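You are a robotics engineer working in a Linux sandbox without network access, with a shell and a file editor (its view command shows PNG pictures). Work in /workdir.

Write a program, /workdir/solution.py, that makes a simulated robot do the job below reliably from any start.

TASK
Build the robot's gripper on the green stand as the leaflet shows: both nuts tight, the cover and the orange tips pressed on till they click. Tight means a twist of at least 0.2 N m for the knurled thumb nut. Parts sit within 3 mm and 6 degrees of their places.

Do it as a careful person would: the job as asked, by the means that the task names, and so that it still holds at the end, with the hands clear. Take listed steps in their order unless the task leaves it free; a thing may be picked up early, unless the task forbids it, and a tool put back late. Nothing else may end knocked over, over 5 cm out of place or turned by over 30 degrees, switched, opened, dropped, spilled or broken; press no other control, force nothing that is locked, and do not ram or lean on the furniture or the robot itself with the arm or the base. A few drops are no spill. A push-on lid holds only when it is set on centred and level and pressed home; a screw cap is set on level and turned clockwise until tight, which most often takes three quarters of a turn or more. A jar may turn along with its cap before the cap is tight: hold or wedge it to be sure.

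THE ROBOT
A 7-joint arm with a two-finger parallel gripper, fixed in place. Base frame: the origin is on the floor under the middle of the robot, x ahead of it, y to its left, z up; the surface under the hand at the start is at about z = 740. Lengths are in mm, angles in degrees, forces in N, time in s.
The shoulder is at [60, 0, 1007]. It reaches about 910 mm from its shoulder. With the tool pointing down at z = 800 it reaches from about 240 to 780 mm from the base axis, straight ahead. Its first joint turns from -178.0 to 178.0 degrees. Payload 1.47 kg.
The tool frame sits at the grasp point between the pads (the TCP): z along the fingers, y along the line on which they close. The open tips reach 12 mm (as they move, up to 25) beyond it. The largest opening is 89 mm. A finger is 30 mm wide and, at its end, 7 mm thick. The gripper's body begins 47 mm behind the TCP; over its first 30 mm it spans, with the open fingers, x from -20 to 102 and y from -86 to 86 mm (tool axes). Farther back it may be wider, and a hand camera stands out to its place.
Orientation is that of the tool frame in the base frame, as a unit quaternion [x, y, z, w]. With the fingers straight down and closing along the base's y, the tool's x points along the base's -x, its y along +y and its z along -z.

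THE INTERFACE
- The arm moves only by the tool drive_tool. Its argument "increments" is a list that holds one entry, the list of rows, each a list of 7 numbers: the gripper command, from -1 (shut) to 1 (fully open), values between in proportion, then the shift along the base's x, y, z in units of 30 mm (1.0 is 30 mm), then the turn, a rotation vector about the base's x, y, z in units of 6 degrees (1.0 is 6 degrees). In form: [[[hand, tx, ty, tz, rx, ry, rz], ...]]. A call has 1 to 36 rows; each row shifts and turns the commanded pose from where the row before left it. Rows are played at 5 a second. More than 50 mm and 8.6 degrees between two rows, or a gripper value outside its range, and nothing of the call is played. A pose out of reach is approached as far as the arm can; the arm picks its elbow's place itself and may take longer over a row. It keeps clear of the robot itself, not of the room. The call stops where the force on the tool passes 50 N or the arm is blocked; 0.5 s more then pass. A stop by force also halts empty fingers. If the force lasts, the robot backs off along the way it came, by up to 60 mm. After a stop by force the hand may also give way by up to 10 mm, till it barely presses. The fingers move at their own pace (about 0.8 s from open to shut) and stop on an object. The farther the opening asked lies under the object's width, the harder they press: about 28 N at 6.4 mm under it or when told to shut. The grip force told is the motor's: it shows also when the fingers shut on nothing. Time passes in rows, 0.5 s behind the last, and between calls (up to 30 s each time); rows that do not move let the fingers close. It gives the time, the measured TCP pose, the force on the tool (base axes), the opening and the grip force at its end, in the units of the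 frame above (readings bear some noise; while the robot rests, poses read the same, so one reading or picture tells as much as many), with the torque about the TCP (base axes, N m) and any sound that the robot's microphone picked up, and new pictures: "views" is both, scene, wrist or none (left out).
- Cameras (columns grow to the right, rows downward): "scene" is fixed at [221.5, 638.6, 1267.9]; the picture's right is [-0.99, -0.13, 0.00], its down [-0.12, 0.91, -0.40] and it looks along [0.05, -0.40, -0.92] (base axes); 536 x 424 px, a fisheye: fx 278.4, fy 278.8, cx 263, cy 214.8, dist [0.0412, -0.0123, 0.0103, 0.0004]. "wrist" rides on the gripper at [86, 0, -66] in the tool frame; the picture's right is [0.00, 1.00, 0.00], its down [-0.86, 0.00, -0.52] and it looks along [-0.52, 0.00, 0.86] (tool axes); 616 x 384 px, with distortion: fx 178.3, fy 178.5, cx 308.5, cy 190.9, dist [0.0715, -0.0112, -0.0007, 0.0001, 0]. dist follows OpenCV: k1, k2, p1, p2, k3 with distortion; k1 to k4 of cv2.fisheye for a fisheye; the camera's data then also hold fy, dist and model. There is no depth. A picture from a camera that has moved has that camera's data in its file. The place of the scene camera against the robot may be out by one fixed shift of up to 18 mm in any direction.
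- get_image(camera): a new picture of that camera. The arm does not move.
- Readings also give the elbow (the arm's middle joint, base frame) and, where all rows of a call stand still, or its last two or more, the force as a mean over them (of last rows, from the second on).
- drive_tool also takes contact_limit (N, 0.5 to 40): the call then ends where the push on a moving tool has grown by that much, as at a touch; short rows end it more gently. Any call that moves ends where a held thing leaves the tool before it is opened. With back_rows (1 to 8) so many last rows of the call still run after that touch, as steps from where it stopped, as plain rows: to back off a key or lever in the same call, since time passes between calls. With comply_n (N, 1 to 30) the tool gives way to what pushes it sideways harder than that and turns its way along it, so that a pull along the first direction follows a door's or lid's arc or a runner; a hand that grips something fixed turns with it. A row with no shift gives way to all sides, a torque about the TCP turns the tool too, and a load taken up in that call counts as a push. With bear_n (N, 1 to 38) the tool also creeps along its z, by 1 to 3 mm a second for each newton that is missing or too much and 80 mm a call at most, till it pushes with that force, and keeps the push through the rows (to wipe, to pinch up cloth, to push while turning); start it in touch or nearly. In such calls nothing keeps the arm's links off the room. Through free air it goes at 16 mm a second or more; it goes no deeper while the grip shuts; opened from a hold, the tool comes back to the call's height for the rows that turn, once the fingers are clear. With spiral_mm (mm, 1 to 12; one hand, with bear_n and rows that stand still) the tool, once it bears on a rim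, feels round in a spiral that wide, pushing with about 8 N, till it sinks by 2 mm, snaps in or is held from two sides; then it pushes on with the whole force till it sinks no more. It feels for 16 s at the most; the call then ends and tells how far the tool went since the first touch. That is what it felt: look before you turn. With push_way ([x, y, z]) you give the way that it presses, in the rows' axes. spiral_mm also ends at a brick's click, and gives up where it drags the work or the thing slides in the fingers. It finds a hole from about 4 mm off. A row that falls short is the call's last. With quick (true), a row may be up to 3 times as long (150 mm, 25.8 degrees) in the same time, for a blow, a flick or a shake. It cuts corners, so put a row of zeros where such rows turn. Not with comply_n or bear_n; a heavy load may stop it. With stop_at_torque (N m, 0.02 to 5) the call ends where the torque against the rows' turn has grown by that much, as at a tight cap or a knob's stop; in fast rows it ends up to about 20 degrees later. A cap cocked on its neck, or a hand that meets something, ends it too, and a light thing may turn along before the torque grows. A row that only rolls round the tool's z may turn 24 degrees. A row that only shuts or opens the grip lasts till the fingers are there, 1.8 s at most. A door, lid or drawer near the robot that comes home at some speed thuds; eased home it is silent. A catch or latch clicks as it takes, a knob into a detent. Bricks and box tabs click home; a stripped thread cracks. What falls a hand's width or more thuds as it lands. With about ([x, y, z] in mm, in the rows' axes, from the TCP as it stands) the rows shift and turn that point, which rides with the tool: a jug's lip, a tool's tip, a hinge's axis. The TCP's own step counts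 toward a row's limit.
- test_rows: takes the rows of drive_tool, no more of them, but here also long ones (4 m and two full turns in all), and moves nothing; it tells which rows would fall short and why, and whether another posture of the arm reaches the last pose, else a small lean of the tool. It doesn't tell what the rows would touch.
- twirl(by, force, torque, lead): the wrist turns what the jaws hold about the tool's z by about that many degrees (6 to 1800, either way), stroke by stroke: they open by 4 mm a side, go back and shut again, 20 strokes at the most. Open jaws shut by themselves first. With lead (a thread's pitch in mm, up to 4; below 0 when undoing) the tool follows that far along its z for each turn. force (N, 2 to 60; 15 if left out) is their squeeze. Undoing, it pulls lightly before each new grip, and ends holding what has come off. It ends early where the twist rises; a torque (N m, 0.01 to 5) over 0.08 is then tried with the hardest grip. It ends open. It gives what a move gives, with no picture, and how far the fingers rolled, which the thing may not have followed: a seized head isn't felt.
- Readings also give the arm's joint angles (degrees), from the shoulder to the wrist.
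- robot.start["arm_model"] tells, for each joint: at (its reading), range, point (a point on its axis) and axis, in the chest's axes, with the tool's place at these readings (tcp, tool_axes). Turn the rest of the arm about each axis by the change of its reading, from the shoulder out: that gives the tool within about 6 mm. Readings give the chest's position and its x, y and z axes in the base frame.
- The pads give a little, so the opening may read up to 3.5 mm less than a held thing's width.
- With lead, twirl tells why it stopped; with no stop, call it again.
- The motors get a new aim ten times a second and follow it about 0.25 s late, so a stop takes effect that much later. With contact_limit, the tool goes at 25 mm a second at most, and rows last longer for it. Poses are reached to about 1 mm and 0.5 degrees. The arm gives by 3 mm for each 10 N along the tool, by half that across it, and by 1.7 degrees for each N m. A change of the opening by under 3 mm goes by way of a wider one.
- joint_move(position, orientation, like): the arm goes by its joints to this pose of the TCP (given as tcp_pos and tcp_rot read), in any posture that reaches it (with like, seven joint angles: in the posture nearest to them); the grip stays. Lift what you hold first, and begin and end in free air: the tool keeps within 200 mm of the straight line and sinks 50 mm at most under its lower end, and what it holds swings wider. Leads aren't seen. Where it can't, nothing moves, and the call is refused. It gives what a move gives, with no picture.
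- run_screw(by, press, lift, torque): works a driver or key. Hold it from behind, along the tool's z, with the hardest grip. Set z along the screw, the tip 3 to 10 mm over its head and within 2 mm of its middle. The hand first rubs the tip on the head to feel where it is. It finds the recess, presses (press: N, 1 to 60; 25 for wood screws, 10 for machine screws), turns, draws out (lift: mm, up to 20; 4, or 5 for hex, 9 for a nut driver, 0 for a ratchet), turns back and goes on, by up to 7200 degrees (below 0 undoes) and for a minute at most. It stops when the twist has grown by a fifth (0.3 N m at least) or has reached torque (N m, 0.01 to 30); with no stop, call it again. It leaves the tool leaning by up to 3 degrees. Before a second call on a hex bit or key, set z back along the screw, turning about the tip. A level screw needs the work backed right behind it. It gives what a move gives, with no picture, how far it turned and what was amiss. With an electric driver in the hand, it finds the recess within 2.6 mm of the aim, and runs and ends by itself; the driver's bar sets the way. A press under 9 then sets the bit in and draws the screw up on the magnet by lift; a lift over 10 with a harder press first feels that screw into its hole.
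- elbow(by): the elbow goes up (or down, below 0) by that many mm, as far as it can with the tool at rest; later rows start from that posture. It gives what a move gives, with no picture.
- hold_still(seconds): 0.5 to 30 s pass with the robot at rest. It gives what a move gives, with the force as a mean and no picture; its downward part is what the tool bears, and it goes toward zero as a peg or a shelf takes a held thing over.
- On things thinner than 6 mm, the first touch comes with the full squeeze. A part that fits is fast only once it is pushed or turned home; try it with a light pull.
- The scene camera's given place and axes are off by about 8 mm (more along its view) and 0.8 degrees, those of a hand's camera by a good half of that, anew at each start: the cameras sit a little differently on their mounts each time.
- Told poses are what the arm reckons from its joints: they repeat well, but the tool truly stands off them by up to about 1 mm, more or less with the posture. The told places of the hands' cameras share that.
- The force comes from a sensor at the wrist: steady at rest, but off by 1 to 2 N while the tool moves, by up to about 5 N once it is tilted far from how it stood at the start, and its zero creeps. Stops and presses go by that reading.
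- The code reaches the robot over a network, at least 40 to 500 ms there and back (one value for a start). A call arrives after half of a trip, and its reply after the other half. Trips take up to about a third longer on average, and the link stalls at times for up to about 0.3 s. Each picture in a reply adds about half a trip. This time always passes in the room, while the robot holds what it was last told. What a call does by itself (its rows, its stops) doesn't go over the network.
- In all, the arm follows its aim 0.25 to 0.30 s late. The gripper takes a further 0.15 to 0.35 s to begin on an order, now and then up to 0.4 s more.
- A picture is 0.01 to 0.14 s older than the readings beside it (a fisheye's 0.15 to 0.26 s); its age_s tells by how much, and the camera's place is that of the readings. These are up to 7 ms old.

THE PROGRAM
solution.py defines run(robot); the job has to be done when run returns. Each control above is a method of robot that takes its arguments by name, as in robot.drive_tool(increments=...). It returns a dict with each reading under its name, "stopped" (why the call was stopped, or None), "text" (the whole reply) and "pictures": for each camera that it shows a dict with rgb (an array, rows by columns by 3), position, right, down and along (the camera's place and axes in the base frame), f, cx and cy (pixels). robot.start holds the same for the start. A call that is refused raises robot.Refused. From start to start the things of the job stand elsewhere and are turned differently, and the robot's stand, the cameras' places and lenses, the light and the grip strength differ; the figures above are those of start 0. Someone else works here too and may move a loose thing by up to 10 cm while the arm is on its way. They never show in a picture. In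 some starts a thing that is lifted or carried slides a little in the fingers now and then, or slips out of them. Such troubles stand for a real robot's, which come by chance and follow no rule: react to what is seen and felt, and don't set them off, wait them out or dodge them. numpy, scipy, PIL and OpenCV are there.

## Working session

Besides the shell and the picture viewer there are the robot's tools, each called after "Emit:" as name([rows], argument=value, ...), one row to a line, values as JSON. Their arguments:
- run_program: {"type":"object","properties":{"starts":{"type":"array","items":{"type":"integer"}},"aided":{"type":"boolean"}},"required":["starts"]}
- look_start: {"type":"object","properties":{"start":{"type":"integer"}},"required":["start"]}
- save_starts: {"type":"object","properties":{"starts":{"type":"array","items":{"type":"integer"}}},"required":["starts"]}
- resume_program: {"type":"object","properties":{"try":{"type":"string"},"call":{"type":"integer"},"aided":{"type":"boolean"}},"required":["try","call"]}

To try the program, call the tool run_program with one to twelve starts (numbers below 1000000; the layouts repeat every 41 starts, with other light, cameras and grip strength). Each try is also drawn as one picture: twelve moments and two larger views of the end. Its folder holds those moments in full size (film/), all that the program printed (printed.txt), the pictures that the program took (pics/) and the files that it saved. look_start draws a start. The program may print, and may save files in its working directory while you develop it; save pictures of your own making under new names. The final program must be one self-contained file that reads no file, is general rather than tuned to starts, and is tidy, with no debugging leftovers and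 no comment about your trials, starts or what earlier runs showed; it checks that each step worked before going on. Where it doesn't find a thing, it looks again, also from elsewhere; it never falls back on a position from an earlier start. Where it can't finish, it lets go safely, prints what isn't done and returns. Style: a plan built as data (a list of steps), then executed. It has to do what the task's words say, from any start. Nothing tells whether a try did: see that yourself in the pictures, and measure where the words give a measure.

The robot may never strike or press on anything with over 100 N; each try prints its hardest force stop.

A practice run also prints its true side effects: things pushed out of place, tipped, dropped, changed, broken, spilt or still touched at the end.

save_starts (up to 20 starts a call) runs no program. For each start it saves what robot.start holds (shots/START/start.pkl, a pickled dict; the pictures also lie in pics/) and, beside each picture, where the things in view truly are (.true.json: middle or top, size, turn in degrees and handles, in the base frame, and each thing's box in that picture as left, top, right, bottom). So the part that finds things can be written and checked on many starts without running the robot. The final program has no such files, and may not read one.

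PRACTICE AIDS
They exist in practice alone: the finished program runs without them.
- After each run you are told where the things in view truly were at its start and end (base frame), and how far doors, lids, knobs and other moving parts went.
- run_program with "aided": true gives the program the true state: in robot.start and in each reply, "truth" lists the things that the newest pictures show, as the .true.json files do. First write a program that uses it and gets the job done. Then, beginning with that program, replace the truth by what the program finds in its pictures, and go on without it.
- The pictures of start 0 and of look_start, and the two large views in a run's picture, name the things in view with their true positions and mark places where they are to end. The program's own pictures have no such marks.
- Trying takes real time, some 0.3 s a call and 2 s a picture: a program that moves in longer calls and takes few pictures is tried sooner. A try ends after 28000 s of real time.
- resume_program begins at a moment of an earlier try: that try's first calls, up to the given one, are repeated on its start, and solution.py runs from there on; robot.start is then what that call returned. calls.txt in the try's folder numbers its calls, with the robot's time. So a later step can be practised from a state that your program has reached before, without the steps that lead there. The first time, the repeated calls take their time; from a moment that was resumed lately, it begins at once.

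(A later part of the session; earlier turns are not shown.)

```bash
cd /workdir/dev; cat g_bench.py; cat hook.py fault.py
```

```text
from f_parts import *
# ---------------------------------------------------------------- the bench

FAINT, SURE, CLEAR = 0.2, 0.3, 0.42     # grades for the share of a thing's edges that pictures confirm


@dataclass(eq=False)
class Sighting:
    pose: np.ndarray = None
    score: float = 0.0
    length: float = 0.0     # of the edges in view, in pixels

    @property
    def merit(self):
        """Decides between sightings of one thing: the more of it they explain, the better."""
        return self.score * np.sqrt(self.length)


@dataclass(eq=False)
class Thing:
    shape: Shape
    pose: np.ndarray
    kind: Kind = None
    step: Step = None       # the step in which it has been fitted

    @property
    def middle(self):
        return carried(self.pose, self.shape.middle)

    @property
    def top(self):
        return carried(self.pose, self.shape.corners)[:, 2].max()

    def distance(self, points):
        return self.shape.distance(carried(inverse(self.pose), points))

    def hides(self, points, eye):
        back = inverse(self.pose)
        return self.shape.hides(carried(back, points), carried(back, eye))

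    def covers(self, ground, margin):
        """Which points of the bench top lie under this thing or within a margin of it."""
        covered = norm(ground - self.middle) < self.shape.radius + 20
        covered[covered] = np.minimum(*(self.distance(ground[covered] + z * UP) for z in (6, 16))) < margin
        return covered


def best_patches(yaws, step, layers):
    """The cells and yaws at which rectangles collect most of their maps; layers are (map, half size, centre)."""
    reach = int(max(norm(np.add(half, np.abs(centre))) for _, half, centre in layers) / step) + 1
    offsets = ground_grid(*[np.arange(-reach, reach + 1) * step] * 2)
    scores = []
    for yaw in yaws:
        local = carried(level(yaw=-yaw), offsets)[..., :2]
        scores.append(sum(cv2.filter2D(np.float32(values), -1, np.float32((np.abs(local - centre) < half).all(-1)),
                                       borderType=cv2.BORDER_CONSTANT) for values, half, centre in layers))
    best, turn = np.max(scores, axis=0), np.argmax(scores, axis=0)
    peaks = sorted(zip(*np.nonzero(best == ndimage.maximum_filter(best, 11))), key=lambda cell: -best[cell])
    return [(cell, yaws[turn[cell]]) for cell in peaks[:4]]


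def find_stand(view):
    """How clearly one picture shows the stand, and the stand's pose."""
    grid = ground_grid(*[np.arange(-700, 701, 5.0)] * 2) + [*view.eye[:2], TABLE + 15]
    green, wood, grey = (view.shows(colour, grid) * 1.0 for colour in ("green", "wood", "grey"))
    near_green = cv2.boxFilter(green, -1, (51, 51), normalize=False) > 25
    layers = [(2 * green - 2.5 * wood - ~near_green, (125, 50), (0, 0)), (0.1 * grey - 2 * green, (100, 28), (0, 0)),
              (0.5 * wood, (145, 70), (0, 0))]
    sightings = []
    for cell, yaw in best_patches(range(0, 180, 4), 5, layers):
        where = refine(STAND, scan(STAND, level(z=TABLE), [view], grid[cell], 24, 3, yaw + np.arange(-8, 9, 2)), [view])
        share, length = support(STAND, where, [view])
        sightings.append((near_green[cell] * share * length / (length + 150), where))
    return max(sightings, key=lambda pair: pair[0])


class Bench:
    """What stands where. Its frame is the stand's, with y pointing away from the robot."""
    CELL = 4.0

    def __init__(self, stand):
        self.frame = stand
        self.things = [Thing(STAND, stand)]
        self.leaflet, self.room = None, []
        self.doubted = []       # parts that turned out not to be there, or not to lie that way
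        self.unsure = []        # parts that may still stand high up where they were last known to be
        self.backdrop = []      # the first pictures, with all known things blanked out
        self.local = ground_grid(np.arange(-720, 721, self.CELL), np.arange(-400, 481, self.CELL))
        self.grid = carried(stand, self.local)
        self.top = self.bare = np.ones(self.grid.shape[:2], bool)

    def map_room(self, views):
        """Finds the leaflet and the bench's edges; beyond its ends and its back, walls are assumed."""
        wood = np.any([view.shows("wood", self.grid) for view in views], axis=0)
        self.bare = ndimage.binary_opening(wood, iterations=2)
        x, y = self.local[..., 0], self.local[..., 1]
        left, right = x[0, self.bare.sum(0) > 30][[0, -1]]
        front, back = y[self.bare.sum(1) > 30, 0][[0, -1]]
        covered = np.where(self.bare, -1.0, 1.0) * (y > 10) * (np.abs(x) < 400) * ~self.things[0].covers(self.grid, 4)
        layers = [(2 * covered, (210, 16), (0, 16)), (-covered, (230, 26), (0, 6))]
        cell, yaw = best_patches(range(-20, 21), self.CELL, layers)[0]
        leaflet = scan(LEAFLET, level(z=TABLE), views, self.grid[cell], 24, 2, bearing(self.frame[:, 0]) + yaw + np.arange(-2, 2.1))
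        walls = (level(left, 0, 0, 180), level(right), level(0, back, 0, 90))
        self.leaflet = Thing(LEAFLET, refine(LEAFLET, leaflet, views))
        self.room = [self.leaflet] + [Thing(WALL, self.frame @ wall) for wall in walls]
        self.top = (y > front) & ~np.any([thing.covers(self.grid, 0) for thing in self.room], axis=0)

    def clearance(self, points, ignore=None, limit=30.0):
        """How far points stay from everything above the bench top, up to a limit."""
        least, low, high = limit, points.min(0), points.max(0)
        for thing in self.things + self.unsure + self.room:
            if thing is not ignore and norm(thing.middle - thing.middle.clip(low, high)) < thing.shape.radius + least:
                local = carried(inverse(thing.pose), points)
                near = local[(np.abs(local - thing.shape.middle) < thing.shape.size / 2 + least).all(1)]
                if len(near):
                    least = max(0.0, min(least, thing.shape.distance(near).min()))
        return least

    def parts(self, kind):
        return [thing for thing in self.things if thing.kind is kind]

    def loose(self, kind):
        return [part for part in self.parts(kind) if not part.step]

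    def pending(self, steps):
        return [step for step in steps if not any(thing.step is step for thing in self.things)]

    def riders(self):
        """The topmost fitted part of each jaw."""
        fitted = sorted((thing for thing in self.things if thing.step and thing.step.jaw), key=lambda thing: thing.top)
        return list({part.step.jaw: part for part in fitted}.values())

    def neighbours(self, point, ignore=None, reach=60):
        return [thing for thing in self.things
                if thing is not ignore and norm(thing.middle - point) < thing.shape.radius + reach]

    def around(self, point, radius):
        return norm((self.grid - point)[..., :2]) < radius

    def cell(self, points):
        index = np.round((carried(inverse(self.frame), points) - self.local[0, 0]) / self.CELL).astype(int)
        return index[..., 1].clip(0, len(self.grid) - 1), index[..., 0].clip(0, len(self.grid[0]) - 1)

    def nearest_views(self, views, point, count):
        """The pictures that show a point best."""
        around = point + 20 * np.array([[0, 0, 0], [1, 0, 0], [-1, 0, 0], [0, 1, 0], [0, -1, 0]])

        def merit(view):
            sight = view.eye - point
            shown = view.open[view.cells(view.project(around))] & ~self.leaflet.hides(around, view.eye)
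            return shown.mean() ** 2 * sight[2] / norm(sight) ** 2

        return sorted(views, key=merit, reverse=True)[:count]

    def colour_share(self, views, colour, points, free):
        """For each point, the share of the pictures that show a colour there in front of free bench top."""
        hits, total = 0, 0.1
        for view in views:
            sight = view.eye - points
            behind = points - sight * (points[:, 2:] - TABLE) / sight[:, 2:]
            cells = view.cells(view.project(points))
            shown = view.open[cells] & free[self.cell(behind)] & ~self.leaflet.hides(points, view.eye)
            weight = shown * (sight[:, 2] / norm(sight)) ** 3
            hits, total = hits + weight * view.colours[colour][cells], total + weight
        return hits / total

    def seeds(self, kind, views, area, rests):
        """Places in an area, outside the known things, where the kind's colour gathers; the likeliest first."""
        free = self.top & ~np.any([thing.covers(self.grid, 4) for thing in self.things], axis=0)
        area = area & free
        blur = (4 if kind.colour == "grey" else kind.shape.size[:2].min() / 4) / self.CELL
        score = np.zeros(area.shape)
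        for height in {top + rest[2, 3] if rest[2, 2] > 0.99 else round(carried(rest, kind.shape.middle)[2])
                       for rest in rests for top in kind.tops}:
            layer = np.zeros(area.shape)
            layer[area] = self.colour_share(views, kind.colour, self.grid[area] + height * UP, free)
            score = np.maximum(score, cv2.GaussianBlur(layer, (0, 0), blur))
        peaks = (score == ndimage.maximum_filter(score, 9)) & (score > 0.25)
        prominence = score - 0.6 * cv2.GaussianBlur(score, (0, 0), 5 * blur)
        return list(self.grid[peaks][np.argsort(-prominence[peaks])][:16 if kind.colour in ("grey", "brass") else 5])

    def ledges(self, point):
        """Places on the level faces of known things where something dropped at a point may have landed."""
        offsets = ground_grid(*[np.arange(-60, 61, 4.0)] * 2).reshape(-1, 3)
        ground, steps = offsets + [*point[:2], TABLE], np.arange(0, 160.0)
        heights = np.zeros(len(ground))
        for thing in self.neighbours(point * [1, 1, 0] + TABLE * UP, reach=100):
            inside = thing.distance(ground[:, None] + np.outer(steps, UP)) < 0.5
            heights = np.maximum(heights, (inside * steps).max(1))
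        patches = np.column_stack([np.round(offsets[:, :2] / 28), heights])
        faces = [(patches == patch).all(1) for patch in np.unique(patches, axis=0) if 0 < patch[2] < point[2] - TABLE]
        return [ground[face].mean(0) + heights[face][0] * UP for face in faces if face.sum() > 9]

    def rate(self, kind, where, views, freedom=None, ignore=None):
        """Fits a kind near a pose, and grades the support that the pictures lend it."""
        middle = carried(where, kind.shape.middle)
        views, others = self.nearest_views(views, middle, 5), self.neighbours(middle, ignore) + [self.leaflet]
        freedom = freedom or (FLAT if kind.symmetry or 5 < tilt_of(where) < 175 else SLIDE)
        where = refine(kind.shape, where, views, freedom, others=others)
        share, length = support(kind.shape, where, views, others)
        return Sighting(where, share * length / (length + 30), length)

    def nearby(self, part, views, yaws, reach):
        """The best sighting of a known part turned by one of some angles and shifted by up to a distance."""
        poses = [nudged(part.pose, part.middle, [0, 0, 0, 0, 0, yaw]) for yaw in yaws]
        shifts = ground_grid(*[np.arange(-reach, reach + 1, 2.0)] * 2).reshape(-1, 3)
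        seen = self.rate(part.kind, best_shifted(part.shape, poses, views, shifts), views, ignore=part)
        return seen if seen.score > CLEAR and self.has_room(part.kind, seen.pose, part) else Sighting()

    def relocate(self, part, views):
        """A sighting of a known part: where it was, unless it shows much better the other way round or close by."""
        seen = self.rate(part.kind, part.pose, views, ignore=part)
        flipped = self.nearby(part, views, [180], 20) if part.kind.symmetry == 360 else Sighting()
        moved = self.nearby(part, views, range(-15, 16, 5), 46) if seen.score < CLEAR else Sighting()
        if moved.score > seen.score + 0.2:
            seen = moved
        return flipped if flipped.merit > 1.12 * seen.merit else seen

    def slid(self, part, where, view):
        """A pose of a part on a jaw, moved along the stand to where a picture shows the part best."""
        shifts = np.outer(np.arange(-10, 10.1, 0.5), self.frame[:3, 0])
        return best_shifted(part.shape, [where], [view], shifts, self.neighbours(part.middle, part))

    def drift(self, part, view):
        """How far a fitted part has slid along the stand, measured against the stand; None if it does not show."""
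        where = refine(STAND, self.frame, [view], others=self.things[1:]) @ part.step.place
        seen = self.rate(part.kind, self.slid(part, where, view), [view], SLIDE, part)
        return (seen.pose - where)[:3, 3] @ self.frame[:3, 0] if seen.score > FAINT else None

    def inspect(self, part, step, view):
        """A sighting of a part that should be in a step's place."""
        part.pose = self.frame @ step.place
        if step.jaw:
            part.pose = self.slid(part, part.pose, view)
        seen = self.relocate(part, [view])
        part.pose = self.frame @ step.place
        return seen

    def has_room(self, kind, where, ignore=None):
        inner = carried(where, kind.shape.filling[:100])
        others = [thing for thing in self.neighbours(where[:3, 3], ignore) if (kind, thing.kind) != (DOWEL, HOLDER)]
        return all(np.mean(thing.distance(inner) < -1.5) < 0.04 for thing in others + self.room)

    def candidates(self, kind, views, seeds, rests):
        """Sightings of a kind about some places, in each of some resting poses."""
        rated = []
        for seed, rest in product(seeds, rests):
            near = self.nearest_views(views, seed + 20 * UP, 4)
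            period = kind.symmetry if abs(rest[2, 2]) > 0.99 else 360
            yaws = np.arange(0, period or 1, min(12, 220 / kind.shape.radius))
            half = np.clip(0.7 * kind.shape.radius, 15, 40)
            where = scan(kind.shape, raised(rest, seed[2]), near, seed, half, 2.5, yaws)
            rated.append(self.rate(kind, where, views))
        return rated

    def leaning(self, kind, sighting, views):
        """A sighting fitted anew for a part that leans on something next to it."""
        if self.clearance(carried(sighting.pose, part_points(kind))) > 8:
            return sighting
        middle = carried(sighting.pose, kind.shape.middle)
        turns = product(range(-24, 25, 12), range(-24, 25, 12), (-8, 0, 8))
        shifts = np.array(list(product(range(-8, 9, 2), range(-8, 9, 2), range(-8, 13, 2))))
        poses = [nudged(sighting.pose, middle, [0, 0, 0, *turn]) for turn in turns]
        where = best_shifted(kind.shape, poses, self.nearest_views(views, middle, 4), shifts)
        fitted = self.rate(kind, where, views, FREE)
        points = carried(fitted.pose, part_points(kind))
        lowest = points[points[:, 2].argmin()]
        footing = min([lowest[2] - TABLE] + [thing.distance(points).min() for thing in self.neighbours(lowest)])
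        propped = lowest[2] > TABLE - 2.5 and footing < 4 and self.clearance(points) < 4
        return replace(fitted, score=fitted.score - 0.05) if propped else sighting

    def enter(self, kind, where):
        """Adds a loose part; a cover that lies raised on nothing known has its rest under it."""
        self.unsure = [part for part in self.unsure if part.kind is not kind]
        lifted = kind.lift and abs(carried(where, kind.shape.corners)[:, 2].min() - TABLE - kind.lift) < 2
        if lifted and self.clearance(carried(where, part_points(kind))) > 3:
            self.things.append(Thing(COVER_REST, level(*where[:2, 3], TABLE, bearing(where[:, 0]))))
        self.things.append(Thing(kind.shape, where, kind))

    def forget(self, part):
        self.things = [thing for thing in self.things if thing is not part]
        if part.top > TABLE + 65:
            self.unsure.append(part)

    def dowel_seats(self):
        return [holder.pose @ seat for holder in self.parts(HOLDER) for seat in DOWEL_SEATS]

    def search(self, kind, count, views, area, grade=SURE):
        """Finds things of a kind that stand on an area as they were laid out, until there are so many."""
        if len(self.parts(kind)) >= count:
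            return
        rests = [level(z=kind.lift)]
        rated = ([self.rate(kind, seat, views) for seat in self.dowel_seats()] if kind is DOWEL
                 else self.candidates(kind, views, self.seeds(kind, views, area, rests), rests))
        for sighting in sorted(rated, key=lambda sighting: -sighting.score):
            if len(self.parts(kind)) < count and sighting.score > grade and self.has_room(kind, sighting.pose):
                self.enter(kind, sighting.pose)

    def follow_holder(self, views, area):
        """Keeps track of the block that the dowel pins stand in."""
        for holder in self.parts(HOLDER):
            if area[self.cell(holder.middle)] and self.relocate(holder, views).score < SURE:
                self.things.remove(holder)
        self.search(HOLDER, 1, views, area)

    def blanked(self, views, width):
        """Copies of pictures in which the edges of the known things count for nothing."""
        return [view.without((view.outline(thing.shape, thing.pose, self.neighbours(thing.middle, thing))
                              for thing in self.things), width) for view in views]

    def novel(self, kind, sighting):
        """A sighting marked down for whatever of it the first pictures showed at that place already."""
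        if not self.backdrop or sighting.score < FAINT:
            return sighting
        return replace(sighting, score=sighting.score - self.rate(kind, sighting.pose, self.backdrop).score / 2)

    def doubts(self, kind, where):
        return sum(part.kind is kind and mismatch(kind, part.pose, where) < 5 for part in self.doubted)

    def sight(self, kind, views, point, area, seats):
        """The likeliest sighting of a part lost at a point: on an area, on what stands there, or in some seats."""
        views = self.blanked(views, 2)
        rests = resting_poses(kind) + [level(z=kind.lift)] * (kind.lift > 0)
        seated = [self.rate(kind, seat, views) for seat in seats]
        rated = self.candidates(kind, views, self.seeds(kind, views, area, rests), rests)
        if not any(each.score > 1.25 * CLEAR and self.has_room(kind, each.pose) for each in rated):
            rated += self.candidates(kind, views, self.ledges(point), resting_poses(kind))
        rated += [self.leaning(kind, each, views) for each in sorted(rated, key=lambda each: -each.score)[:4]]
        rated = seated + [self.novel(kind, each) for each in rated if self.has_room(kind, each.pose)]
        rated = [replace(each, score=each.score * 0.7 ** self.doubts(kind, each.pose)) for each in rated]
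        best = max(rated, key=lambda each: each.score, default=Sighting())
        rivals = [each for each in rated if each.score > 0.8 * best.score
                  and norm(carried(each.pose, kind.shape.middle) - carried(best.pose, kind.shape.middle)) < 10]
        return max(rivals, key=lambda each: each.merit, default=best)

    def free_spots(self, part, shoulder):
        """Bare places within easy reach that leave room around a part; the best first."""
        taken = np.any([thing.covers(self.grid, 0) for thing in self.things if thing is not part], axis=0)
        room = ndimage.distance_transform_edt(self.top & (self.bare | part.covers(self.grid, 9)) & ~taken) * self.CELL
        merit = (np.minimum(room - part.shape.radius, 55) - 0.03 * norm(self.grid - part.middle)
                 - 0.5 * (np.abs(norm((self.grid - shoulder)[..., :2]) - 500) - 130).clip(0))
        peaks = merit == ndimage.maximum_filter(merit, 15)
        return self.grid[peaks][np.argsort(-merit[peaks])][:5]
import pickle as _pk, time as _tm, builtins as _bi, traceback as _tb
_run = run
_log = open('log.txt', 'w', buffering=1)
_J = {}
def _say(*a):
    _bi.print(*a, file=_log)
def print(*a):
    _say('##', *a)
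    if not str(a[0]).startswith(' '): _bi.print(*a)
def _loc(m):
    j = _J.get('job')
    if j is None or j.bench is None: return m[:3, 3].round(1).tolist()
    q = inverse(j.bench.frame) @ m
    return '%s y%.1f t%.1f' % (q[:3, 3].round(1).tolist(), bearing(q[:, 0]), min(tilt_of(q), 180 - tilt_of(q)))
_KEYS = {'dowel pin': 'dowel pin', 'centring ring': 'centring ring', 'housing': 'housing', 'thumb nut': 'thumb nut', 'pinion': 'pinion', 'jaw': 'jaw', 'cover': 'gripper cover', 'finger': 'gripper finger', 'orange tip': 'grip tip'}
def _truth(kind, where):
    j = _J['job']; c = carried(where, kind.shape.middle)
    ts = [t for t in j.arm.reading.get('truth') or [] if _KEYS.get(kind.name, '?') in t['name']]
    if not ts: return ''
    t = min(ts, key=lambda t: norm(np.array(t['centre']) - c)); p = kind.symmetry or 1e-6
    return 'TRUTH d%s yaw%.1f tilt%s' % ((j.bench.frame[:3, :3].T @ (np.array(t['centre']) - c)).round(1).tolist(), wrapped((t['yaw'] - bearing(where[:, 0])) * 360 / p) * p / 360, t.get('tilt'))
class _Robot:
    def __init__(s, r): s.r = r; s.start = r.start; s.Refused = r.Refused; s.n = 0
    def __getattr__(s, name):
        def call(**k):
            r = getattr(s.r, name)(**k); s.n += 1
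            extra = [l[:150] for l in r['text'].split('\n') if not l.startswith(('time', 'tcp_', 'wrist_f', 'ft_t', 'grip_w', 'finger_f', 'joint', 'elbow', 'chest', 'mean f', 'stops so'))]
            if 'tcp_pos' in r:
                T = pose(r['tcp_pos'], Rotation.from_quat(r['tcp_rot']).as_rotvec(degrees=True))
                _say(s.n, r['time'], name[:5], len(k['increments'][0]) if 'increments' in k else '', {a: b for a, b in k.items() if a not in ('increments', 'push_way')} or '', _loc(T), 'F', r['wrist_force'], 'w', r['grip_width'], 'j%d,%d,%d' % tuple(r['joint angles'][2::2]), ' | '.join(extra))
            if r.get('pictures'):
                _pk.dump({a: (({'wrist': dict(b['wrist'])}) if a == 'pictures' else b) for a, b in r.items()}, open('v%03d.pkl' % s.n, 'wb'))
            return r
        return call
def _wrap(cls, name, after):
    old = getattr(cls, name)
    def new(self, *a, **k):
        out = old(self, *a, **k)
        try: after(self, out, *a)
        except Exception: _say(_tb.format_exc())
        return out
    setattr(cls, name, new)
def _state(j, tag):
    b = j.bench
    _pk.dump(dict(frame=b.frame, mount=j.arm.camera.mount, wood=j.arm.camera.wood, bare=b.bare, top=b.top, room=[t.pose for t in b.room], held=j.held, load=j.load and j.load.kind.name,
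                  things=[(t.kind.name if t.kind else 'stand' if t.shape is STAND else 'rest', t.pose, t.step and PLAN.index(t.step)) for t in b.things]), open('s%03d%s.pkl' % (j.robot.n, tag), 'wb'))
_wrap(Job, '__init__', lambda j, o, r: _J.update(job=j))
_wrap(Job, 'take_stock', lambda j, o: ([_say('## thing', t.kind.name, _loc(t.pose)) for t in j.bench.things if t.kind], _state(j, '')))
def _pt(kind, w): return '%s y%.0f t%.0f' % (carried(inverse(_J['job'].bench.frame) @ w, kind.shape.middle).round(1).tolist(), bearing((inverse(_J['job'].bench.frame) @ w)[:, 0]), tilt_of(w))
_wrap(Bench, 'relocate', lambda b, o, part, views: _say('## relocate', part.kind.name, round(o.score, 2), (o.pose - part.pose)[:3, 3].round(1).tolist(), _truth(part.kind, o.pose)))
_wrap(Bench, 'sight', lambda b, o, kind, *a: (_state(_J['job'], ''), _say('## sight', kind.name, round(o.score, 2), *(() if o.pose is None else (_pt(kind, o.pose), _truth(kind, o.pose))))))
_wrap(Planner, 'grasp', lambda p, g, part, step, place: _say('## grasp', part.kind.name, _pt(part.kind, part.pose), g and 'direct %s lean %d/%d to t%d w%d h%.1f p%.1f q%.1f' % (g.direct, 180 - tilt_of(g.pick.where @ g.hold.approach), 180 - tilt_of(g.put.where @ g.hold.tool), tilt_of(g.put.where), g.hold.width, g.hold.cost, g.pick.cost, g.put.cost)))
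_wrap(Planner, 'fingertips_on', lambda p, o, part: _say('## touch', part.kind.name, *(o and (_loc(o[0]), o[1]) or ('NONE',))))
_wrap(Planner, 'way_out', lambda p, o, part: _say('## drag', part.kind.name, (p.bench.frame[:3, :3].T @ o).round().tolist()))
_wrap(Job, 'lose', lambda j, o, part, point: (_state(j, ''), _say('## lose', part.kind.name, carried(inverse(j.bench.frame), point).round().tolist())))
_wrap(Job, 'secure', lambda j, o, part, *a: (_say('## placed', part.kind.name, _truth(part.kind, part.pose)), _state(j, '')))
_wrap(Job, 'gap', lambda j, o, w: _say('## gap %.1f' % o, (_J['job'].bench.frame[:3, :3].T @ (j.arm.tool @ j.held - w)[:3, 3])[:2].round(1).tolist()))
def _true_x(part):
    j = _J['job']; tr = j.arm.reading.get('truth') or []
    ts = [t for t in tr if _KEYS[part.kind.name] in t['name']]; hs = [t for t in tr if 'housing' in t['name']]
    if not ts or not hs: return ''
    t = min(ts, key=lambda t: norm(np.array(t['centre']) - part.middle))
    return 'TRUE %.1f' % ((np.array(t['centre']) - hs[0]['centre']) @ j.bench.frame[:3, 0] - carried(part.step.place, part.shape.middle)[0])
_wrap(Bench, 'rate', lambda b, o, *a: _J.update(score=o.score))
_wrap(Bench, 'drift', lambda b, o, part, view: (_state(_J['job'], ''), _say('## drift', part.kind.name, part.step.jaw, o if o is None else round(o, 1), _true_x(part), 'score %.2f' % _J['score'])))
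_fit = slipped_pose
def slipped_pose(shape, where, view):
    j = _J['job']; _state(j, ''); o = _fit(shape, where, view)
    _say('## hand', j.load.kind.name, _truth(j.load.kind, where), 'tool x', (j.bench.frame[:3, :3].T @ view.tool[:3, 0]).round(1).tolist(), *(() if o is None else ('SLID', (o - where)[:3, 3].round(1).tolist(), _truth(j.load.kind, o), 'tilt %.0f' % tilt_of(o))))
    return o
def run(robot):
    t = _tm.process_time()
    try: _run(_Robot(robot))
    except Exception: print(_tb.format_exc())
    _say('cpu', _tm.process_time() - t)
_present, _carry, _call0 = Job.present, Job.carry_out, _Robot.__getattr__
def _plan(j):
    if 'drops' not in _J:
        rng = np.random.default_rng(int(j.robot.start['pictures']['wrist']['rgb'].sum()))
        _J['drops'] = {int(i): float(rng.uniform(0.2, 0.6)) for i in rng.choice([0, 1, 6, 7, 8, 9, 10, 11, 12, 13], 3, replace=False)}
        _J['pop'] = int(rng.integers(11, 19))
        _say('## faults', _J['drops'], _J['pop'])
def _carry_out(j, steps):
    _plan(j); _J['step'] = len(steps) - 1
    _carry(j, steps)
    if len(steps) == _J['pop']:
        _say('## FAKE POP'); j.arm.pops = 1; _carry(j, steps)
def _present2(j, where):
    if where[2, 3] > TABLE + 25 and _J['step'] in _J['drops']:
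        _J['drop'] = _J['drops'].pop(_J['step'])
    try: return _present(j, where)
    finally: _J.pop('drop', None)
def _getattr(s, name):
    call = _call0(s, name)
    def faulty(**k):
        if name == 'drive_tool' and 'drop' in _J and len(k) == 1 and len(k['increments'][0]) >= 6:
            rows = k['increments'][0]; n = max(0, int(_J.pop('drop') * len(rows)) - 2); g = (_J['job'].width + 9) / 44.5 - 1
            _say('## FORCED DROP', _J['job'].load.kind.name, n, len(rows))
            call(increments=[rows[:n] + [[g] + r[1:] for r in rows[n:n + 6]]])
            origin = _J['job'].arm.origin
            call(increments=[[[g, 0, 0, 1, 0, 0, 0]] * 2])
            return dict(call(increments=[[[-1, 0, 0, 0, 0, 0, 0]]]), stopped='the held thing left the tool')
        return call(**k)
    return faulty
Job.present, Job.carry_out, _Robot.__getattr__ = _present2, _carry_out, _getattr
```

```bash
cd /workdir; grep -E "^##|Setback" runs/022_start155/log.txt | cut -c1-220 | tail -90; cat runs/022_start155/printed.txt | tail -30
```

```text
## Setback: the jaw slipped out of the fingers.
## sight jaw 0.7 [-85.0, -114.0, 7.9] y-176 t111 TRUTH d[0.6, 0.4, 0.1] yaw-0.1 tilt112
## grasp jaw [-85.0, -114.0, 7.9] y-176 t111 direct False lean 44/21 to t111 w43 h12.5 p2.6 q1.4
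## relocate jaw 0.64 [0.2, -0.5, 0.0] TRUTH d[-0.0, 0.7, 0.1] yaw-0.4 tilt112
## relocate jaw 0.6 [-0.1, 0.1, 0.0] TRUTH d[0.1, 0.7, 0.1] yaw-0.1 tilt112
## hand jaw TRUTH d[0.3, -0.8, -0.4] yaw-0.9 tilt112 tool x [-0.7, -0.7, 0.0]
## gap 13.6 [0.3, 0.4]
## lose jaw [-156.0, -164.0, 17.0]
## sight jaw 0.63 [-157.0, -163.9, 16.7] y45 t111 TRUTH d[0.5, -0.6, 0.3] yaw-0.8 tilt112
## grasp jaw [-157.0, -163.9, 16.7] y45 t111 direct False lean 37/73 to t0 w16 h9.5 p1.9 q3.8
## relocate jaw 0.6 [-0.6, -0.9, 0.0] TRUTH d[-0.1, 0.5, 0.3] yaw-0.1 tilt112
## lose jaw [-156.0, -165.0, 17.0]
## Setback: the fingers met something on the way to the jaw.
## sight jaw 0.64 [-156.9, -163.9, 16.7] y45 t111 TRUTH d[0.4, -0.6, 0.3] yaw-0.6 tilt112
## grasp jaw [-156.9, -163.9, 16.7] y45 t111 direct False lean 11/70 to t29 w16 h3.5 p0.6 q3.6
## relocate jaw 0.66 [-0.3, -0.5, 0.0] TRUTH d[0.1, -0.1, 0.3] yaw-0.3 tilt112
## lose jaw [-157.0, -164.0, 17.0]
## Setback: the fingers met something on the way to the jaw.
## sight jaw 0.62 [-156.8, -163.9, 16.7] y44 t111 TRUTH d[0.2, -0.6, 0.3] yaw-0.1 tilt112
## grasp jaw [-156.8, -163.9, 16.7] y44 t111 direct False lean 21/21 to t111 w43 h11.5 p1.4 q1.5
## relocate jaw 0.78 [-0.3, 0.0, 0.0] TRUTH d[0.5, -0.4, 0.3] yaw-0.0 tilt112
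## relocate jaw 0.69 [-0.0, 0.0, 0.0] TRUTH d[0.6, -0.4, 0.3] yaw-0.2 tilt112
## hand jaw TRUTH d[-0.2, 0.6, 0.3] yaw0.1 tilt112 tool x [-0.7, -0.7, -0.0]
## gap 14.1 [-0.1, 0.0]
## lose jaw [-196.0, -51.0, 17.0]
## sight jaw 0.58 [-196.6, -50.4, 16.7] y45 t111 TRUTH d[1.1, -0.3, 0.3] yaw-0.2 tilt112
## grasp jaw [-196.6, -50.4, 16.7] y45 t111 direct False lean 11/70 to t29 w16 h3.5 p0.6 q3.6
## relocate jaw 0.64 [-0.2, -0.2, 0.0] TRUTH d[1.0, -0.0, 0.3] yaw0.0 tilt112
## lose jaw [-197.0, -51.0, 17.0]
## Setback: the fingers met something on the way to the jaw.
## sight jaw 0.61 [-196.5, -49.8, 16.7] y45 t111 TRUTH d[1.1, -0.9, 0.3] yaw0.0 tilt112
## grasp jaw [-196.5, -49.8, 16.7] y45 t111 direct False lean 21/21 to t111 w43 h15.5 p1.5 q1.4
## relocate jaw 0.75 [-0.6, -0.1, 0.0] TRUTH d[1.3, -0.4, 0.3] yaw0.2 tilt112
## relocate jaw 0.7 [0.5, 0.1, 0.0] TRUTH d[1.2, -0.7, 0.3] yaw-0.1 tilt112
## lose jaw [-118.0, -113.0, 31.0]
## Setback: the jaw slipped out of the fingers.
## sight jaw 0.67 [-53.7, -115.7, 7.9] y44 t111 TRUTH d[1.0, 0.1, 0.1] yaw-0.3 tilt112
## grasp jaw [-53.7, -115.7, 7.9] y44 t111 direct False lean 36/59 to t29 w42 h24.0 p2.0 q3.0
## relocate jaw 0.67 [0.1, -0.2, 0.0] TRUTH d[1.0, 0.3, 0.1] yaw-0.8 tilt112
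## relocate jaw 0.61 [1.9, -0.3, 0.0] TRUTH d[0.4, -0.1, 0.1] yaw-0.6 tilt112
## lose jaw [-52.0, -115.0, 8.0]
## Setback: the jaw is not between the fingers as it should be.
## sight jaw 0.44 [-53.3, -112.3, 7.9] y45 t111 TRUTH d[0.7, -0.5, 0.1] yaw-0.9 tilt112
## grasp jaw [-53.3, -112.3, 7.9] y45 t111 direct False lean 36/59 to t29 w42 h24.0 p2.0 q3.0
## relocate jaw 0.7 [0.4, -0.5, 0.0] TRUTH d[0.2, -0.4, 0.1] yaw-1.2 tilt112
## relocate jaw 0.63 [1.0, 0.0, 0.0] TRUTH d[0.4, -0.4, 0.1] yaw-0.8 tilt112
## lose jaw [-52.0, -112.0, 8.0]
## Setback: the jaw is not between the fingers as it should be.
## sight jaw 0.45 [-52.8, -110.3, 7.9] y45 t111 TRUTH d[0.9, -0.4, 0.1] yaw-0.5 tilt112
## grasp jaw [-52.8, -110.3, 7.9] y45 t111 direct False lean 36/59 to t29 w42 h24.0 p2.0 q3.0
## relocate jaw 0.67 [0.3, -0.4, 0.0] TRUTH d[0.6, -0.3, 0.1] yaw-1.0 tilt112
## relocate jaw 0.66 [1.4, -0.2, 0.0] TRUTH d[0.5, -0.3, 0.1] yaw-1.1 tilt112
## lose jaw [-52.0, -110.0, 8.0]
## Setback: the jaw is not between the fingers as it should be.
## sight jaw 0.31 [-29.5, 76.8, 16.7] y-1 t111 TRUTH d[13.5, -76.5, 61.3] yaw1.1 tilt0
## sight jaw 0.3 [-52.9, -107.6, 7.9] y45 t111 TRUTH d[1.0, -0.2, 0.1] yaw-0.7 tilt112
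## sight jaw 0.31 [-53.1, -107.7, 7.9] y45 t111 TRUTH d[1.2, -0.1, 0.1] yaw-0.8 tilt112
## sight jaw 0.3 [-53.0, -107.7, 7.9] y45 t111 TRUTH d[1.1, -0.2, 0.1] yaw-1.0 tilt112
## grasp jaw [-53.0, -107.7, 7.9] y45 t111 direct False lean 36/59 to t29 w42 h24.0 p2.0 q3.0
## relocate jaw 0.67 [0.3, -0.4, 0.0] TRUTH d[0.7, -0.1, 0.1] yaw-1.4 tilt112
## relocate jaw 0.59 [3.7, 1.2, 0.0] TRUTH d[0.4, 0.3, 0.1] yaw-0.7 tilt112
## Setback: the jaw has shifted.
## grasp jaw [-51.6, -104.6, 7.9] y48 t111 direct False lean 36/59 to t29 w42 h24.0 p2.0 q3.0
## relocate jaw 0.66 [0.3, 0.2, 0.0] TRUTH d[0.4, -0.0, 0.1] yaw-0.8 tilt112
## relocate jaw 0.63 [1.2, 0.5, 0.0] TRUTH d[0.9, -0.3, 0.1] yaw-0.6 tilt112
## lose jaw [-51.0, -103.0, 8.0]
## Setback: the jaw is not between the fingers as it should be.
## sight jaw 0.44 [-51.5, -101.3, 7.9] y48 t111 TRUTH d[0.9, -1.0, 0.1] yaw-0.2 tilt112
## grasp jaw [-51.5, -101.3, 7.9] y48 t111 direct False lean 36/59 to t29 w42 h24.0 p2.0 q3.0
## relocate jaw 0.68 [0.3, -0.3, 0.0] TRUTH d[0.7, -0.9, 0.1] yaw-0.5 tilt112
## lose jaw [-51.0, -101.0, 8.0]
## Setback: the fingers met something on the way to the jaw.
## sight jaw 0.61 [-50.7, -95.6, 7.9] y53 t111 TRUTH d[0.9, -0.2, 0.1] yaw-0.7 tilt112
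## grasp jaw [-50.7, -95.6, 7.9] y53 t111 direct False lean 25/33 to t111 w43 h20.5 p3.2 q2.0
## relocate jaw 0.69 [-0.2, -0.2, 0.0] TRUTH d[0.9, 0.1, 0.1] yaw-0.8 tilt112
## relocate jaw 0.64 [0.1, 0.1, 0.0] TRUTH d[1.1, 0.1, 0.1] yaw-1.5 tilt112
## lose jaw [-41.0, -95.0, 39.0]
## Setback: the jaw slipped out of the fingers.
## sight jaw 0.71 [-55.8, -102.6, 7.9] y15 t111 TRUTH d[0.3, -0.3, 0.1] yaw-0.9 tilt112
## grasp jaw [-55.8, -102.6, 7.9] y15 t111 direct False lean 36/59 to t29 w42 h24.0 p1.9 q3.0
## relocate jaw 0.73 [0.0, -0.6, 0.0] TRUTH d[0.0, 0.1, 0.1] yaw-1.3 tilt112
## relocate jaw 0.6 [1.0, 0.0, 0.0] TRUTH d[0.3, 0.1, 0.1] yaw-0.9 tilt112
## lose jaw [-55.0, -102.0, 8.0]
## Setback: the jaw is not between the fingers as it should be.
## sight jaw 0.45 [-53.6, -100.3, 7.9] y16 t111 TRUTH d[0.3, -0.5, 0.1] yaw-1.1 tilt112
## grasp jaw [-53.6, -100.3, 7.9] y16 t111 direct False lean 36/59 to t29 w42 h24.0 p1.9 q3.0
## relocate jaw 0.71 [-0.2, -0.5, 0.0] TRUTH d[0.2, -0.0, 0.1] yaw-1.4 tilt112
## lose jaw [-54.0, -101.0, 8.0]
## Setback: the fingers met something on the way to the jaw.
## Stopped: the jaw could not be fitted. Not done: jaw, cover, finger, finger, orange tip, orange tip.
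Setback: the fingers met something on the way to the centring ring.
Setback: the pinion slipped out of the fingers.
Setback: the jaw slipped out of the fingers.
Setback: the jaw slipped out of the fingers.
Setback: the fingers met something on the way to the jaw.
Setback: the fingers met something on the way to the jaw.
Setback: the fingers met something on the way to the jaw.
Setback: the jaw slipped out of the fingers.
Setback: the jaw is not between the fingers as it should be.
Setback: the jaw is not between the fingers as it should be.
Setback: the jaw is not between the fingers as it should be.
Setback: the jaw has shifted.
Setback: the jaw is not between the fingers as it should be.
Setback: the fingers met something on the way to the jaw.
Setback: the jaw slipped out of the fingers.
Setback: the jaw is not between the fingers as it should be.
Setback: the fingers met something on the way to the jaw.
Stopped: the jaw could not be fitted. Not done: jaw, cover, finger, finger, orange tip, orange tip.
```

```bash
cd /workdir/dev; sed -n 1,196p b_shapes.py; cat c_hand.py; cat tr.py t_show.py
```

```text
from a_geom import *
# ---------------------------------------------------------------- shapes

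def span(x0, x1, y0, y1):
    return np.array([[x0, y0], [x1, y0], [x1, y1], [x0, y1]], float)


def oblong(length, width, x=0.0):
    return span(x - length / 2, x + length / 2, -width / 2, width / 2)


def disc(radius, x=0.0, y=0.0, corners=24):
    angles = np.arange(corners) * 2 * np.pi / corners
    return np.column_stack([x + radius * np.cos(angles), y + radius * np.sin(angles)])


def at_height(outline, z):
    return np.column_stack([outline, np.full(len(outline), float(z))])


class Shape:
    """A rigid thing as sample points on its edges and as convex solids, with the origin in the middle of its foot."""

    def __init__(self, step=2.5):
        self.step = step
        self.samples = np.zeros((0, 9))     # point, tangent, and the wall's normal for a round wall's outline
        self.solids = []
        self.planes = []

    def line(self, a, b, wall=(0, 0, 0)):
        a, b = np.asarray(a, float), np.asarray(b, float)
        count = max(1, round(norm(b - a) / self.step))
        points = a + np.outer((np.arange(count) + 0.5) / count, b - a)
        rest = np.tile([*(b - a) / count, *wall], (count, 1))
        self.samples = np.vstack([self.samples, np.hstack([points, rest])])
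        return self

    def loop(self, outline, z):
        corners = at_height(outline, z)
        for a, b in zip(corners, np.roll(corners, -1, 0)):
            self.line(a, b)
        return self

    def circle(self, radius, z, x=0.0, y=0.0):
        count = max(12, round(2 * np.pi * radius / self.step))
        ring = disc(1, corners=count)
        tangents = at_height(ring[:, ::-1] * [-1, 1] * 2 * np.pi * radius / count, 0)
        rows = np.hstack([at_height(ring * radius + [x, y], z), tangents, 0 * tangents])
        self.samples = np.vstack([self.samples, rows])
        return self

    def solid(self, outline, z0, z1, top=None):
        corners = np.vstack([at_height(outline, z0), at_height(outline if top is None else top, z1)])
        self.solids.append(corners)
        self.planes.append(np.unique(ConvexHull(corners).equations.round(5), axis=0))
        return self

    def uprights(self, outline, z0, z1, top=None):
        for a, b in zip(at_height(outline, z0), at_height(outline if top is None else top, z1)):
            self.line(a, b)
        return self

    def block(self, outline, z0, z1):
        return self.loop(outline, z0).loop(outline, z1).uprights(outline, z0, z1).solid(outline, z0, z1)

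    def barrel(self, radius, z0, z1, x=0.0, y=0.0):
        for u, v in disc(1, corners=48):
            self.line((x + radius * u, y + radius * v, z0), (x + radius * u, y + radius * v, z1), (u, v, 0))
        return self.solid(disc(radius, x, y, 16), z0, z1)

    def cylinder(self, radius, z0, z1):
        return self.barrel(radius, z0, z1).circle(radius, z0).circle(radius, z1)

    def finish(self):
        self.points, self.tangents, self.walls = np.hsplit(self.samples, 3)
        self.corners = np.vstack(self.solids)
        low, high = self.corners.min(0), self.corners.max(0)
        self.middle = (low + high) / 2
        self.size = high - low
        self.radius = norm(self.corners - self.middle).max()
        cloud = np.random.default_rng(0).uniform(low, high, (3000, 3))
        self.filling = cloud[self.distance(cloud) < 0]
        return self

    def distance(self, points):
        """About how far points in the shape's frame are outside it."""
        return np.min([(points @ planes[:, :3].T + planes[:, 3]).max(-1) for planes in self.planes], axis=0)

    def hides(self, points, eye):
        """Which points lie behind this shape as seen from the eye, all in the shape's frame."""
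        hidden = np.zeros(len(points), bool)
        for planes in self.planes:
            out = points @ planes[:, :3].T + planes[:, 3] + 0.4
            rate = (eye - points) @ planes[:, :3].T
            crossing = -out / np.where(rate == 0, 1e-9, rate)
            hidden |= np.where(rate < 0, crossing, 0).max(1).clip(0) < np.where(rate >= 0, crossing, 1).min(1)
        return hidden

    def shown(self, eye):
        """Indices of the edge samples that an eye in the shape's frame sees."""
        sight = (eye - self.points)[:, :2]
        index = np.flatnonzero(np.abs((sight * self.walls[:, :2]).sum(1)) <= 0.066 * norm(sight))
        return index[~self.hides(self.points[index], eye)]


def stand_shape():
    shape = Shape(4).block(oblong(249, 99), 0, 15).block(oblong(204.4, 60.3), 15, 29.8).circle(14.2, 29.8)
    for side in (-1, 1):
        shape.circle(6.3, 29.8, 36 * side).barrel(3.8, 29.8, 47, 85 * side)
    return shape.finish()


def dowel_shape():
    return Shape(2).barrel(5.85, 1.5, 32.5).circle(4.8, 0).circle(4.8, 34).solid(disc(4.6, corners=8), 0, 34).finish()


def ring_shape():
    return Shape().barrel(14, 0, 28).circle(14, 0.6).circle(14, 27).circle(9, 0).circle(9, 28).finish()


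def housing_shape():
    body, pocket = oblong(114, 56), oblong(104, 44)
    shape = Shape(3.5).loop(body, 0).loop(body, 40).uprights(body, 0, 40).solid(body, 0, 26)
    shape.loop(pocket, 40).loop(pocket, 26).barrel(4, 26, 46).circle(3.5, 46.5)
    for side in (-1, 1):
        shape.solid(span(-57, 57, 22 * side, 28 * side), 0, 40).solid(span(52 * side, 57 * side, -28, 28), 0, 40)
        shape.block(span(57 * side, 100 * side, -16, 16), 0, 10).circle(4.7, 10, 85 * side)
    return shape.finish()


def nut_shape():
    return Shape().cylinder(12.75, 16, 36).barrel(7.8, 0, 16).circle(7.8, 0).circle(4, 0).finish()


def pinion_shape():
    return Shape(2).cylinder(10.5, 0, 13).circle(3.5, 0).circle(3.5, 13).finish()


def jaw_shape():
    foot = np.array([[50, -21.3], [50, -10.3], [12, -10.3], [12, 21.3], [-12, 21.3], [-12, -21.3]])
    post, cap = oblong(16, 20), oblong(13, 17)
    shape = Shape().loop(foot, 0).loop(foot, 13).uprights(foot, 0, 13)
    shape.solid(span(-12, 50, -21.3, -10.3), 0, 13).solid(oblong(24, 42.6), 0, 13)
    return shape.block(post, 13, 42).loop(cap, 43.5).solid(post, 42, 43.5, cap).finish()


def cover_shape():
    shape = Shape(3.5).block(oblong(114, 56), 0, 8)
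    for z in (0, 8):
        shape.loop(oblong(25.2, 21.2, -36), z).loop(oblong(25.2, 21.2, 36), z).circle(4.5, z)
    return shape.finish()


def finger_shape():
    foot, neck, tenon, cap = oblong(26, 30), span(-3, 13, -15, 15), oblong(8, 20, 6), oblong(5.6, 17.6, 6)
    shape = Shape().loop(foot, 0).loop(oblong(17.5, 21.5), 0).uprights(foot, 0, 26).solid(foot, 0, 26)
    shape.line((-13, -15, 26), (-13, 15, 26)).uprights(foot, 26, 47, neck).loop(neck, 47).solid(foot, 26, 47, neck)
    return shape.block(tenon, 47, 60.8).loop(cap, 62).solid(tenon, 60.8, 62, cap).finish()


def tip_shape():
    return Shape().block(oblong(18, 30), 0, 22).loop(oblong(9, 21), 0).finish()


def holder_shape():
    return Shape(3.5).block(oblong(90, 40), 0, 17).circle(6.3, 17, -24).circle(6.3, 17, 24).finish()


def chuck_shape():
    shape = Shape(4).circle(13, 98).circle(16, 98).circle(19.5, 88).barrel(20, 58, 88).circle(31, 58)
    return shape.solid(disc(32), 0, 58).solid(disc(17), 58, 98).finish()


def leaflet_shape():
    shape = Shape(8).solid(span(-210, 210, 0, 195), 0, 265, span(-210, 210, 150, 160))
    corners = [(-210, 150, 265), (-210, 0, 0), (210, 0, 0), (210, 150, 265)]
    for a, b in zip(corners, corners[1:]):
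        shape.line(a, b)
    return shape.finish()


def plain_shape(outline, height, top=None):
    return Shape().solid(outline, 0, height, top).finish()


def skin(solids, step):
    """Points about a step apart on the faces of convex solids."""
    points = []
    for corners in solids:
        for a, b, c in corners[ConvexHull(corners).simplices]:
            count = int(max(norm(a - b), norm(b - c), norm(c - a)) / step) + 1
            u, v = np.tril_indices(count + 1)
            points.append(a + np.outer(u / count, b - a) + np.outer(v / count, c - b))
    points = np.vstack(points)
    thinned = points[np.unique(np.round(points / (0.7 * step)), axis=0, return_index=True)[1]]
    return np.vstack([thinned, *solids])
from b_shapes import *
# ---------------------------------------------------------------- the hand

WRIST_CAMERA = np.array([86.0, 0.0, -66.0])


def tip_reach(opening):
    """How far the fingertips stand beyond the TCP: the fingers swing on 55 mm links."""
    return np.sqrt(55 ** 2 - (opening / 2 - 9) ** 2) - 30.04


def finger_solids(opening):
    """Convex hulls of the pads and their linkages, in the tool frame."""
    end, inner = tip_reach(opening), opening / 2
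    levels = [(0, 15, 0, 7), (33, 16, 0, 14), (48, 19, 0, 28), (70, 20, -2, 42)]
    solids = []
    for side in (-1, 1):
        rings = [at_height(span(-x, x, side * (inner + near), side * (inner + far)), end - back)
                 for back, x, near, far in levels]
        solids += [np.vstack(pair) for pair in zip(rings, rings[1:])]
        solids.append(np.vstack([rings[-1], at_height(span(-20, 20, 0, side * 50), -95)]))
    return solids


@lru_cache(maxsize=None)
def hand_points(opening):
    """Points on the fingers, palm, camera and wrist, in the tool frame."""
    body = Shape().solid(span(-20, 38, -52, 52), -77, -47).solid(oblong(76, 104), -150, -77)
    body.solid(span(38, 102, -45, 45), -110, -47).solid(disc(46, corners=12), -300, -150)
    return np.vstack([skin(finger_solids(opening), 6), skin(body.solids, 13)])


@lru_cache(maxsize=None)
def hand_corners(opening):
    return hand_points(opening)[ConvexHull(hand_points(opening)).vertices]
from i_job import *
import pickle,glob,sys,time
from t_stand import draw
KINDS={k.name:k for k in (DOWEL,RING,HOUSING,NUT,PINION,JAW,COVER,FINGER,TIP,HOLDER,CHUCK)}
def rundir(r,s): return f'/workdir/runs/{r:03d}_start{s}'
def state(d,n=None):
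    fs=sorted(glob.glob(d+'/s[0-9]*.pkl')); f=fs[0] if n is None else [f for f in fs if int(f.split('/')[-1][1:4])<=n][-1]
    z=pickle.load(open(f,'rb')); cam=Camera.__new__(Camera); cam.mount=z['mount']; cam.wood=z['wood']; cam.calibrated=True
    b=Bench(z['frame']); b.bare=z['bare']; b.top=z['top']; b.room=[Thing(sh,p) for sh,p in zip((LEAFLET,WALL,WALL,WALL),z['room'])]; b.leaflet=b.room[0]
    b.things=[Thing(STAND,p) if k=='stand' else Thing(COVER_REST,p) if k=='rest' else Thing(KINDS[k].shape,p,KINDS[k],PLAN[l] if type(l) is int else None) for k,p,l in z['things']]
    return b,cam,z
def readings(d,lo=0,hi=9999): return {int(f[-7:-4]):pickle.load(open(f,'rb')) for f in sorted(glob.glob(d+'/v*.pkl')) if lo<=int(f[-7:-4])<=hi}
def bright(im): return (255*(im/255.)**0.65).astype(np.uint8)
def crop(v,items,p,half=70,scale=3):
    im=bright(draw(v,items,scale)); u=(v.project(p)+.5)*scale
    return cv2.getRectSubPix(im,(2*half*scale,)*2,tuple(u.tolist()))
from tr import *
np.set_printoptions(suppress=True)
KEYS = {'dowel pin': 'dowel pin', 'centring ring': 'centring ring', 'housing': 'housing', 'thumb nut': 'thumb nut', 'pinion': 'pinion', 'jaw': 'jaw', 'cover': 'gripper cover', 'finger': 'gripper finger', 'orange tip': 'grip tip'}
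def true_pose(kind,r,near):
    t=min([t for t in r['truth'] if KEYS[kind.name] in t['name']],key=lambda t:norm(np.array(t['centre'])-near))
    return level(*t['centre'],t['yaw'])@level(*-kind.shape.middle),t
if __name__=='__main__':
    ims=[]
    for r_,s,n in ((17,14,39),(17,14,47),(17,14,98),(17,14,104),(17,14,58),(17,14,69)):
        d=rundir(r_,s); b,cam,z=state(d,n); r=readings(d,n,n)[n]; v=View(r,cam); w,t=true_pose(DOWEL,r,v.tool[:3,3]); c=np.array(t['centre'])
        ims.append(np.vstack([crop(v,[],c,26,4),crop(v,[(DOWEL.shape,w)],c,26,4)]))
    print(t)
    cv2.imwrite('../tmp/a.png',np.hstack(ims))
```

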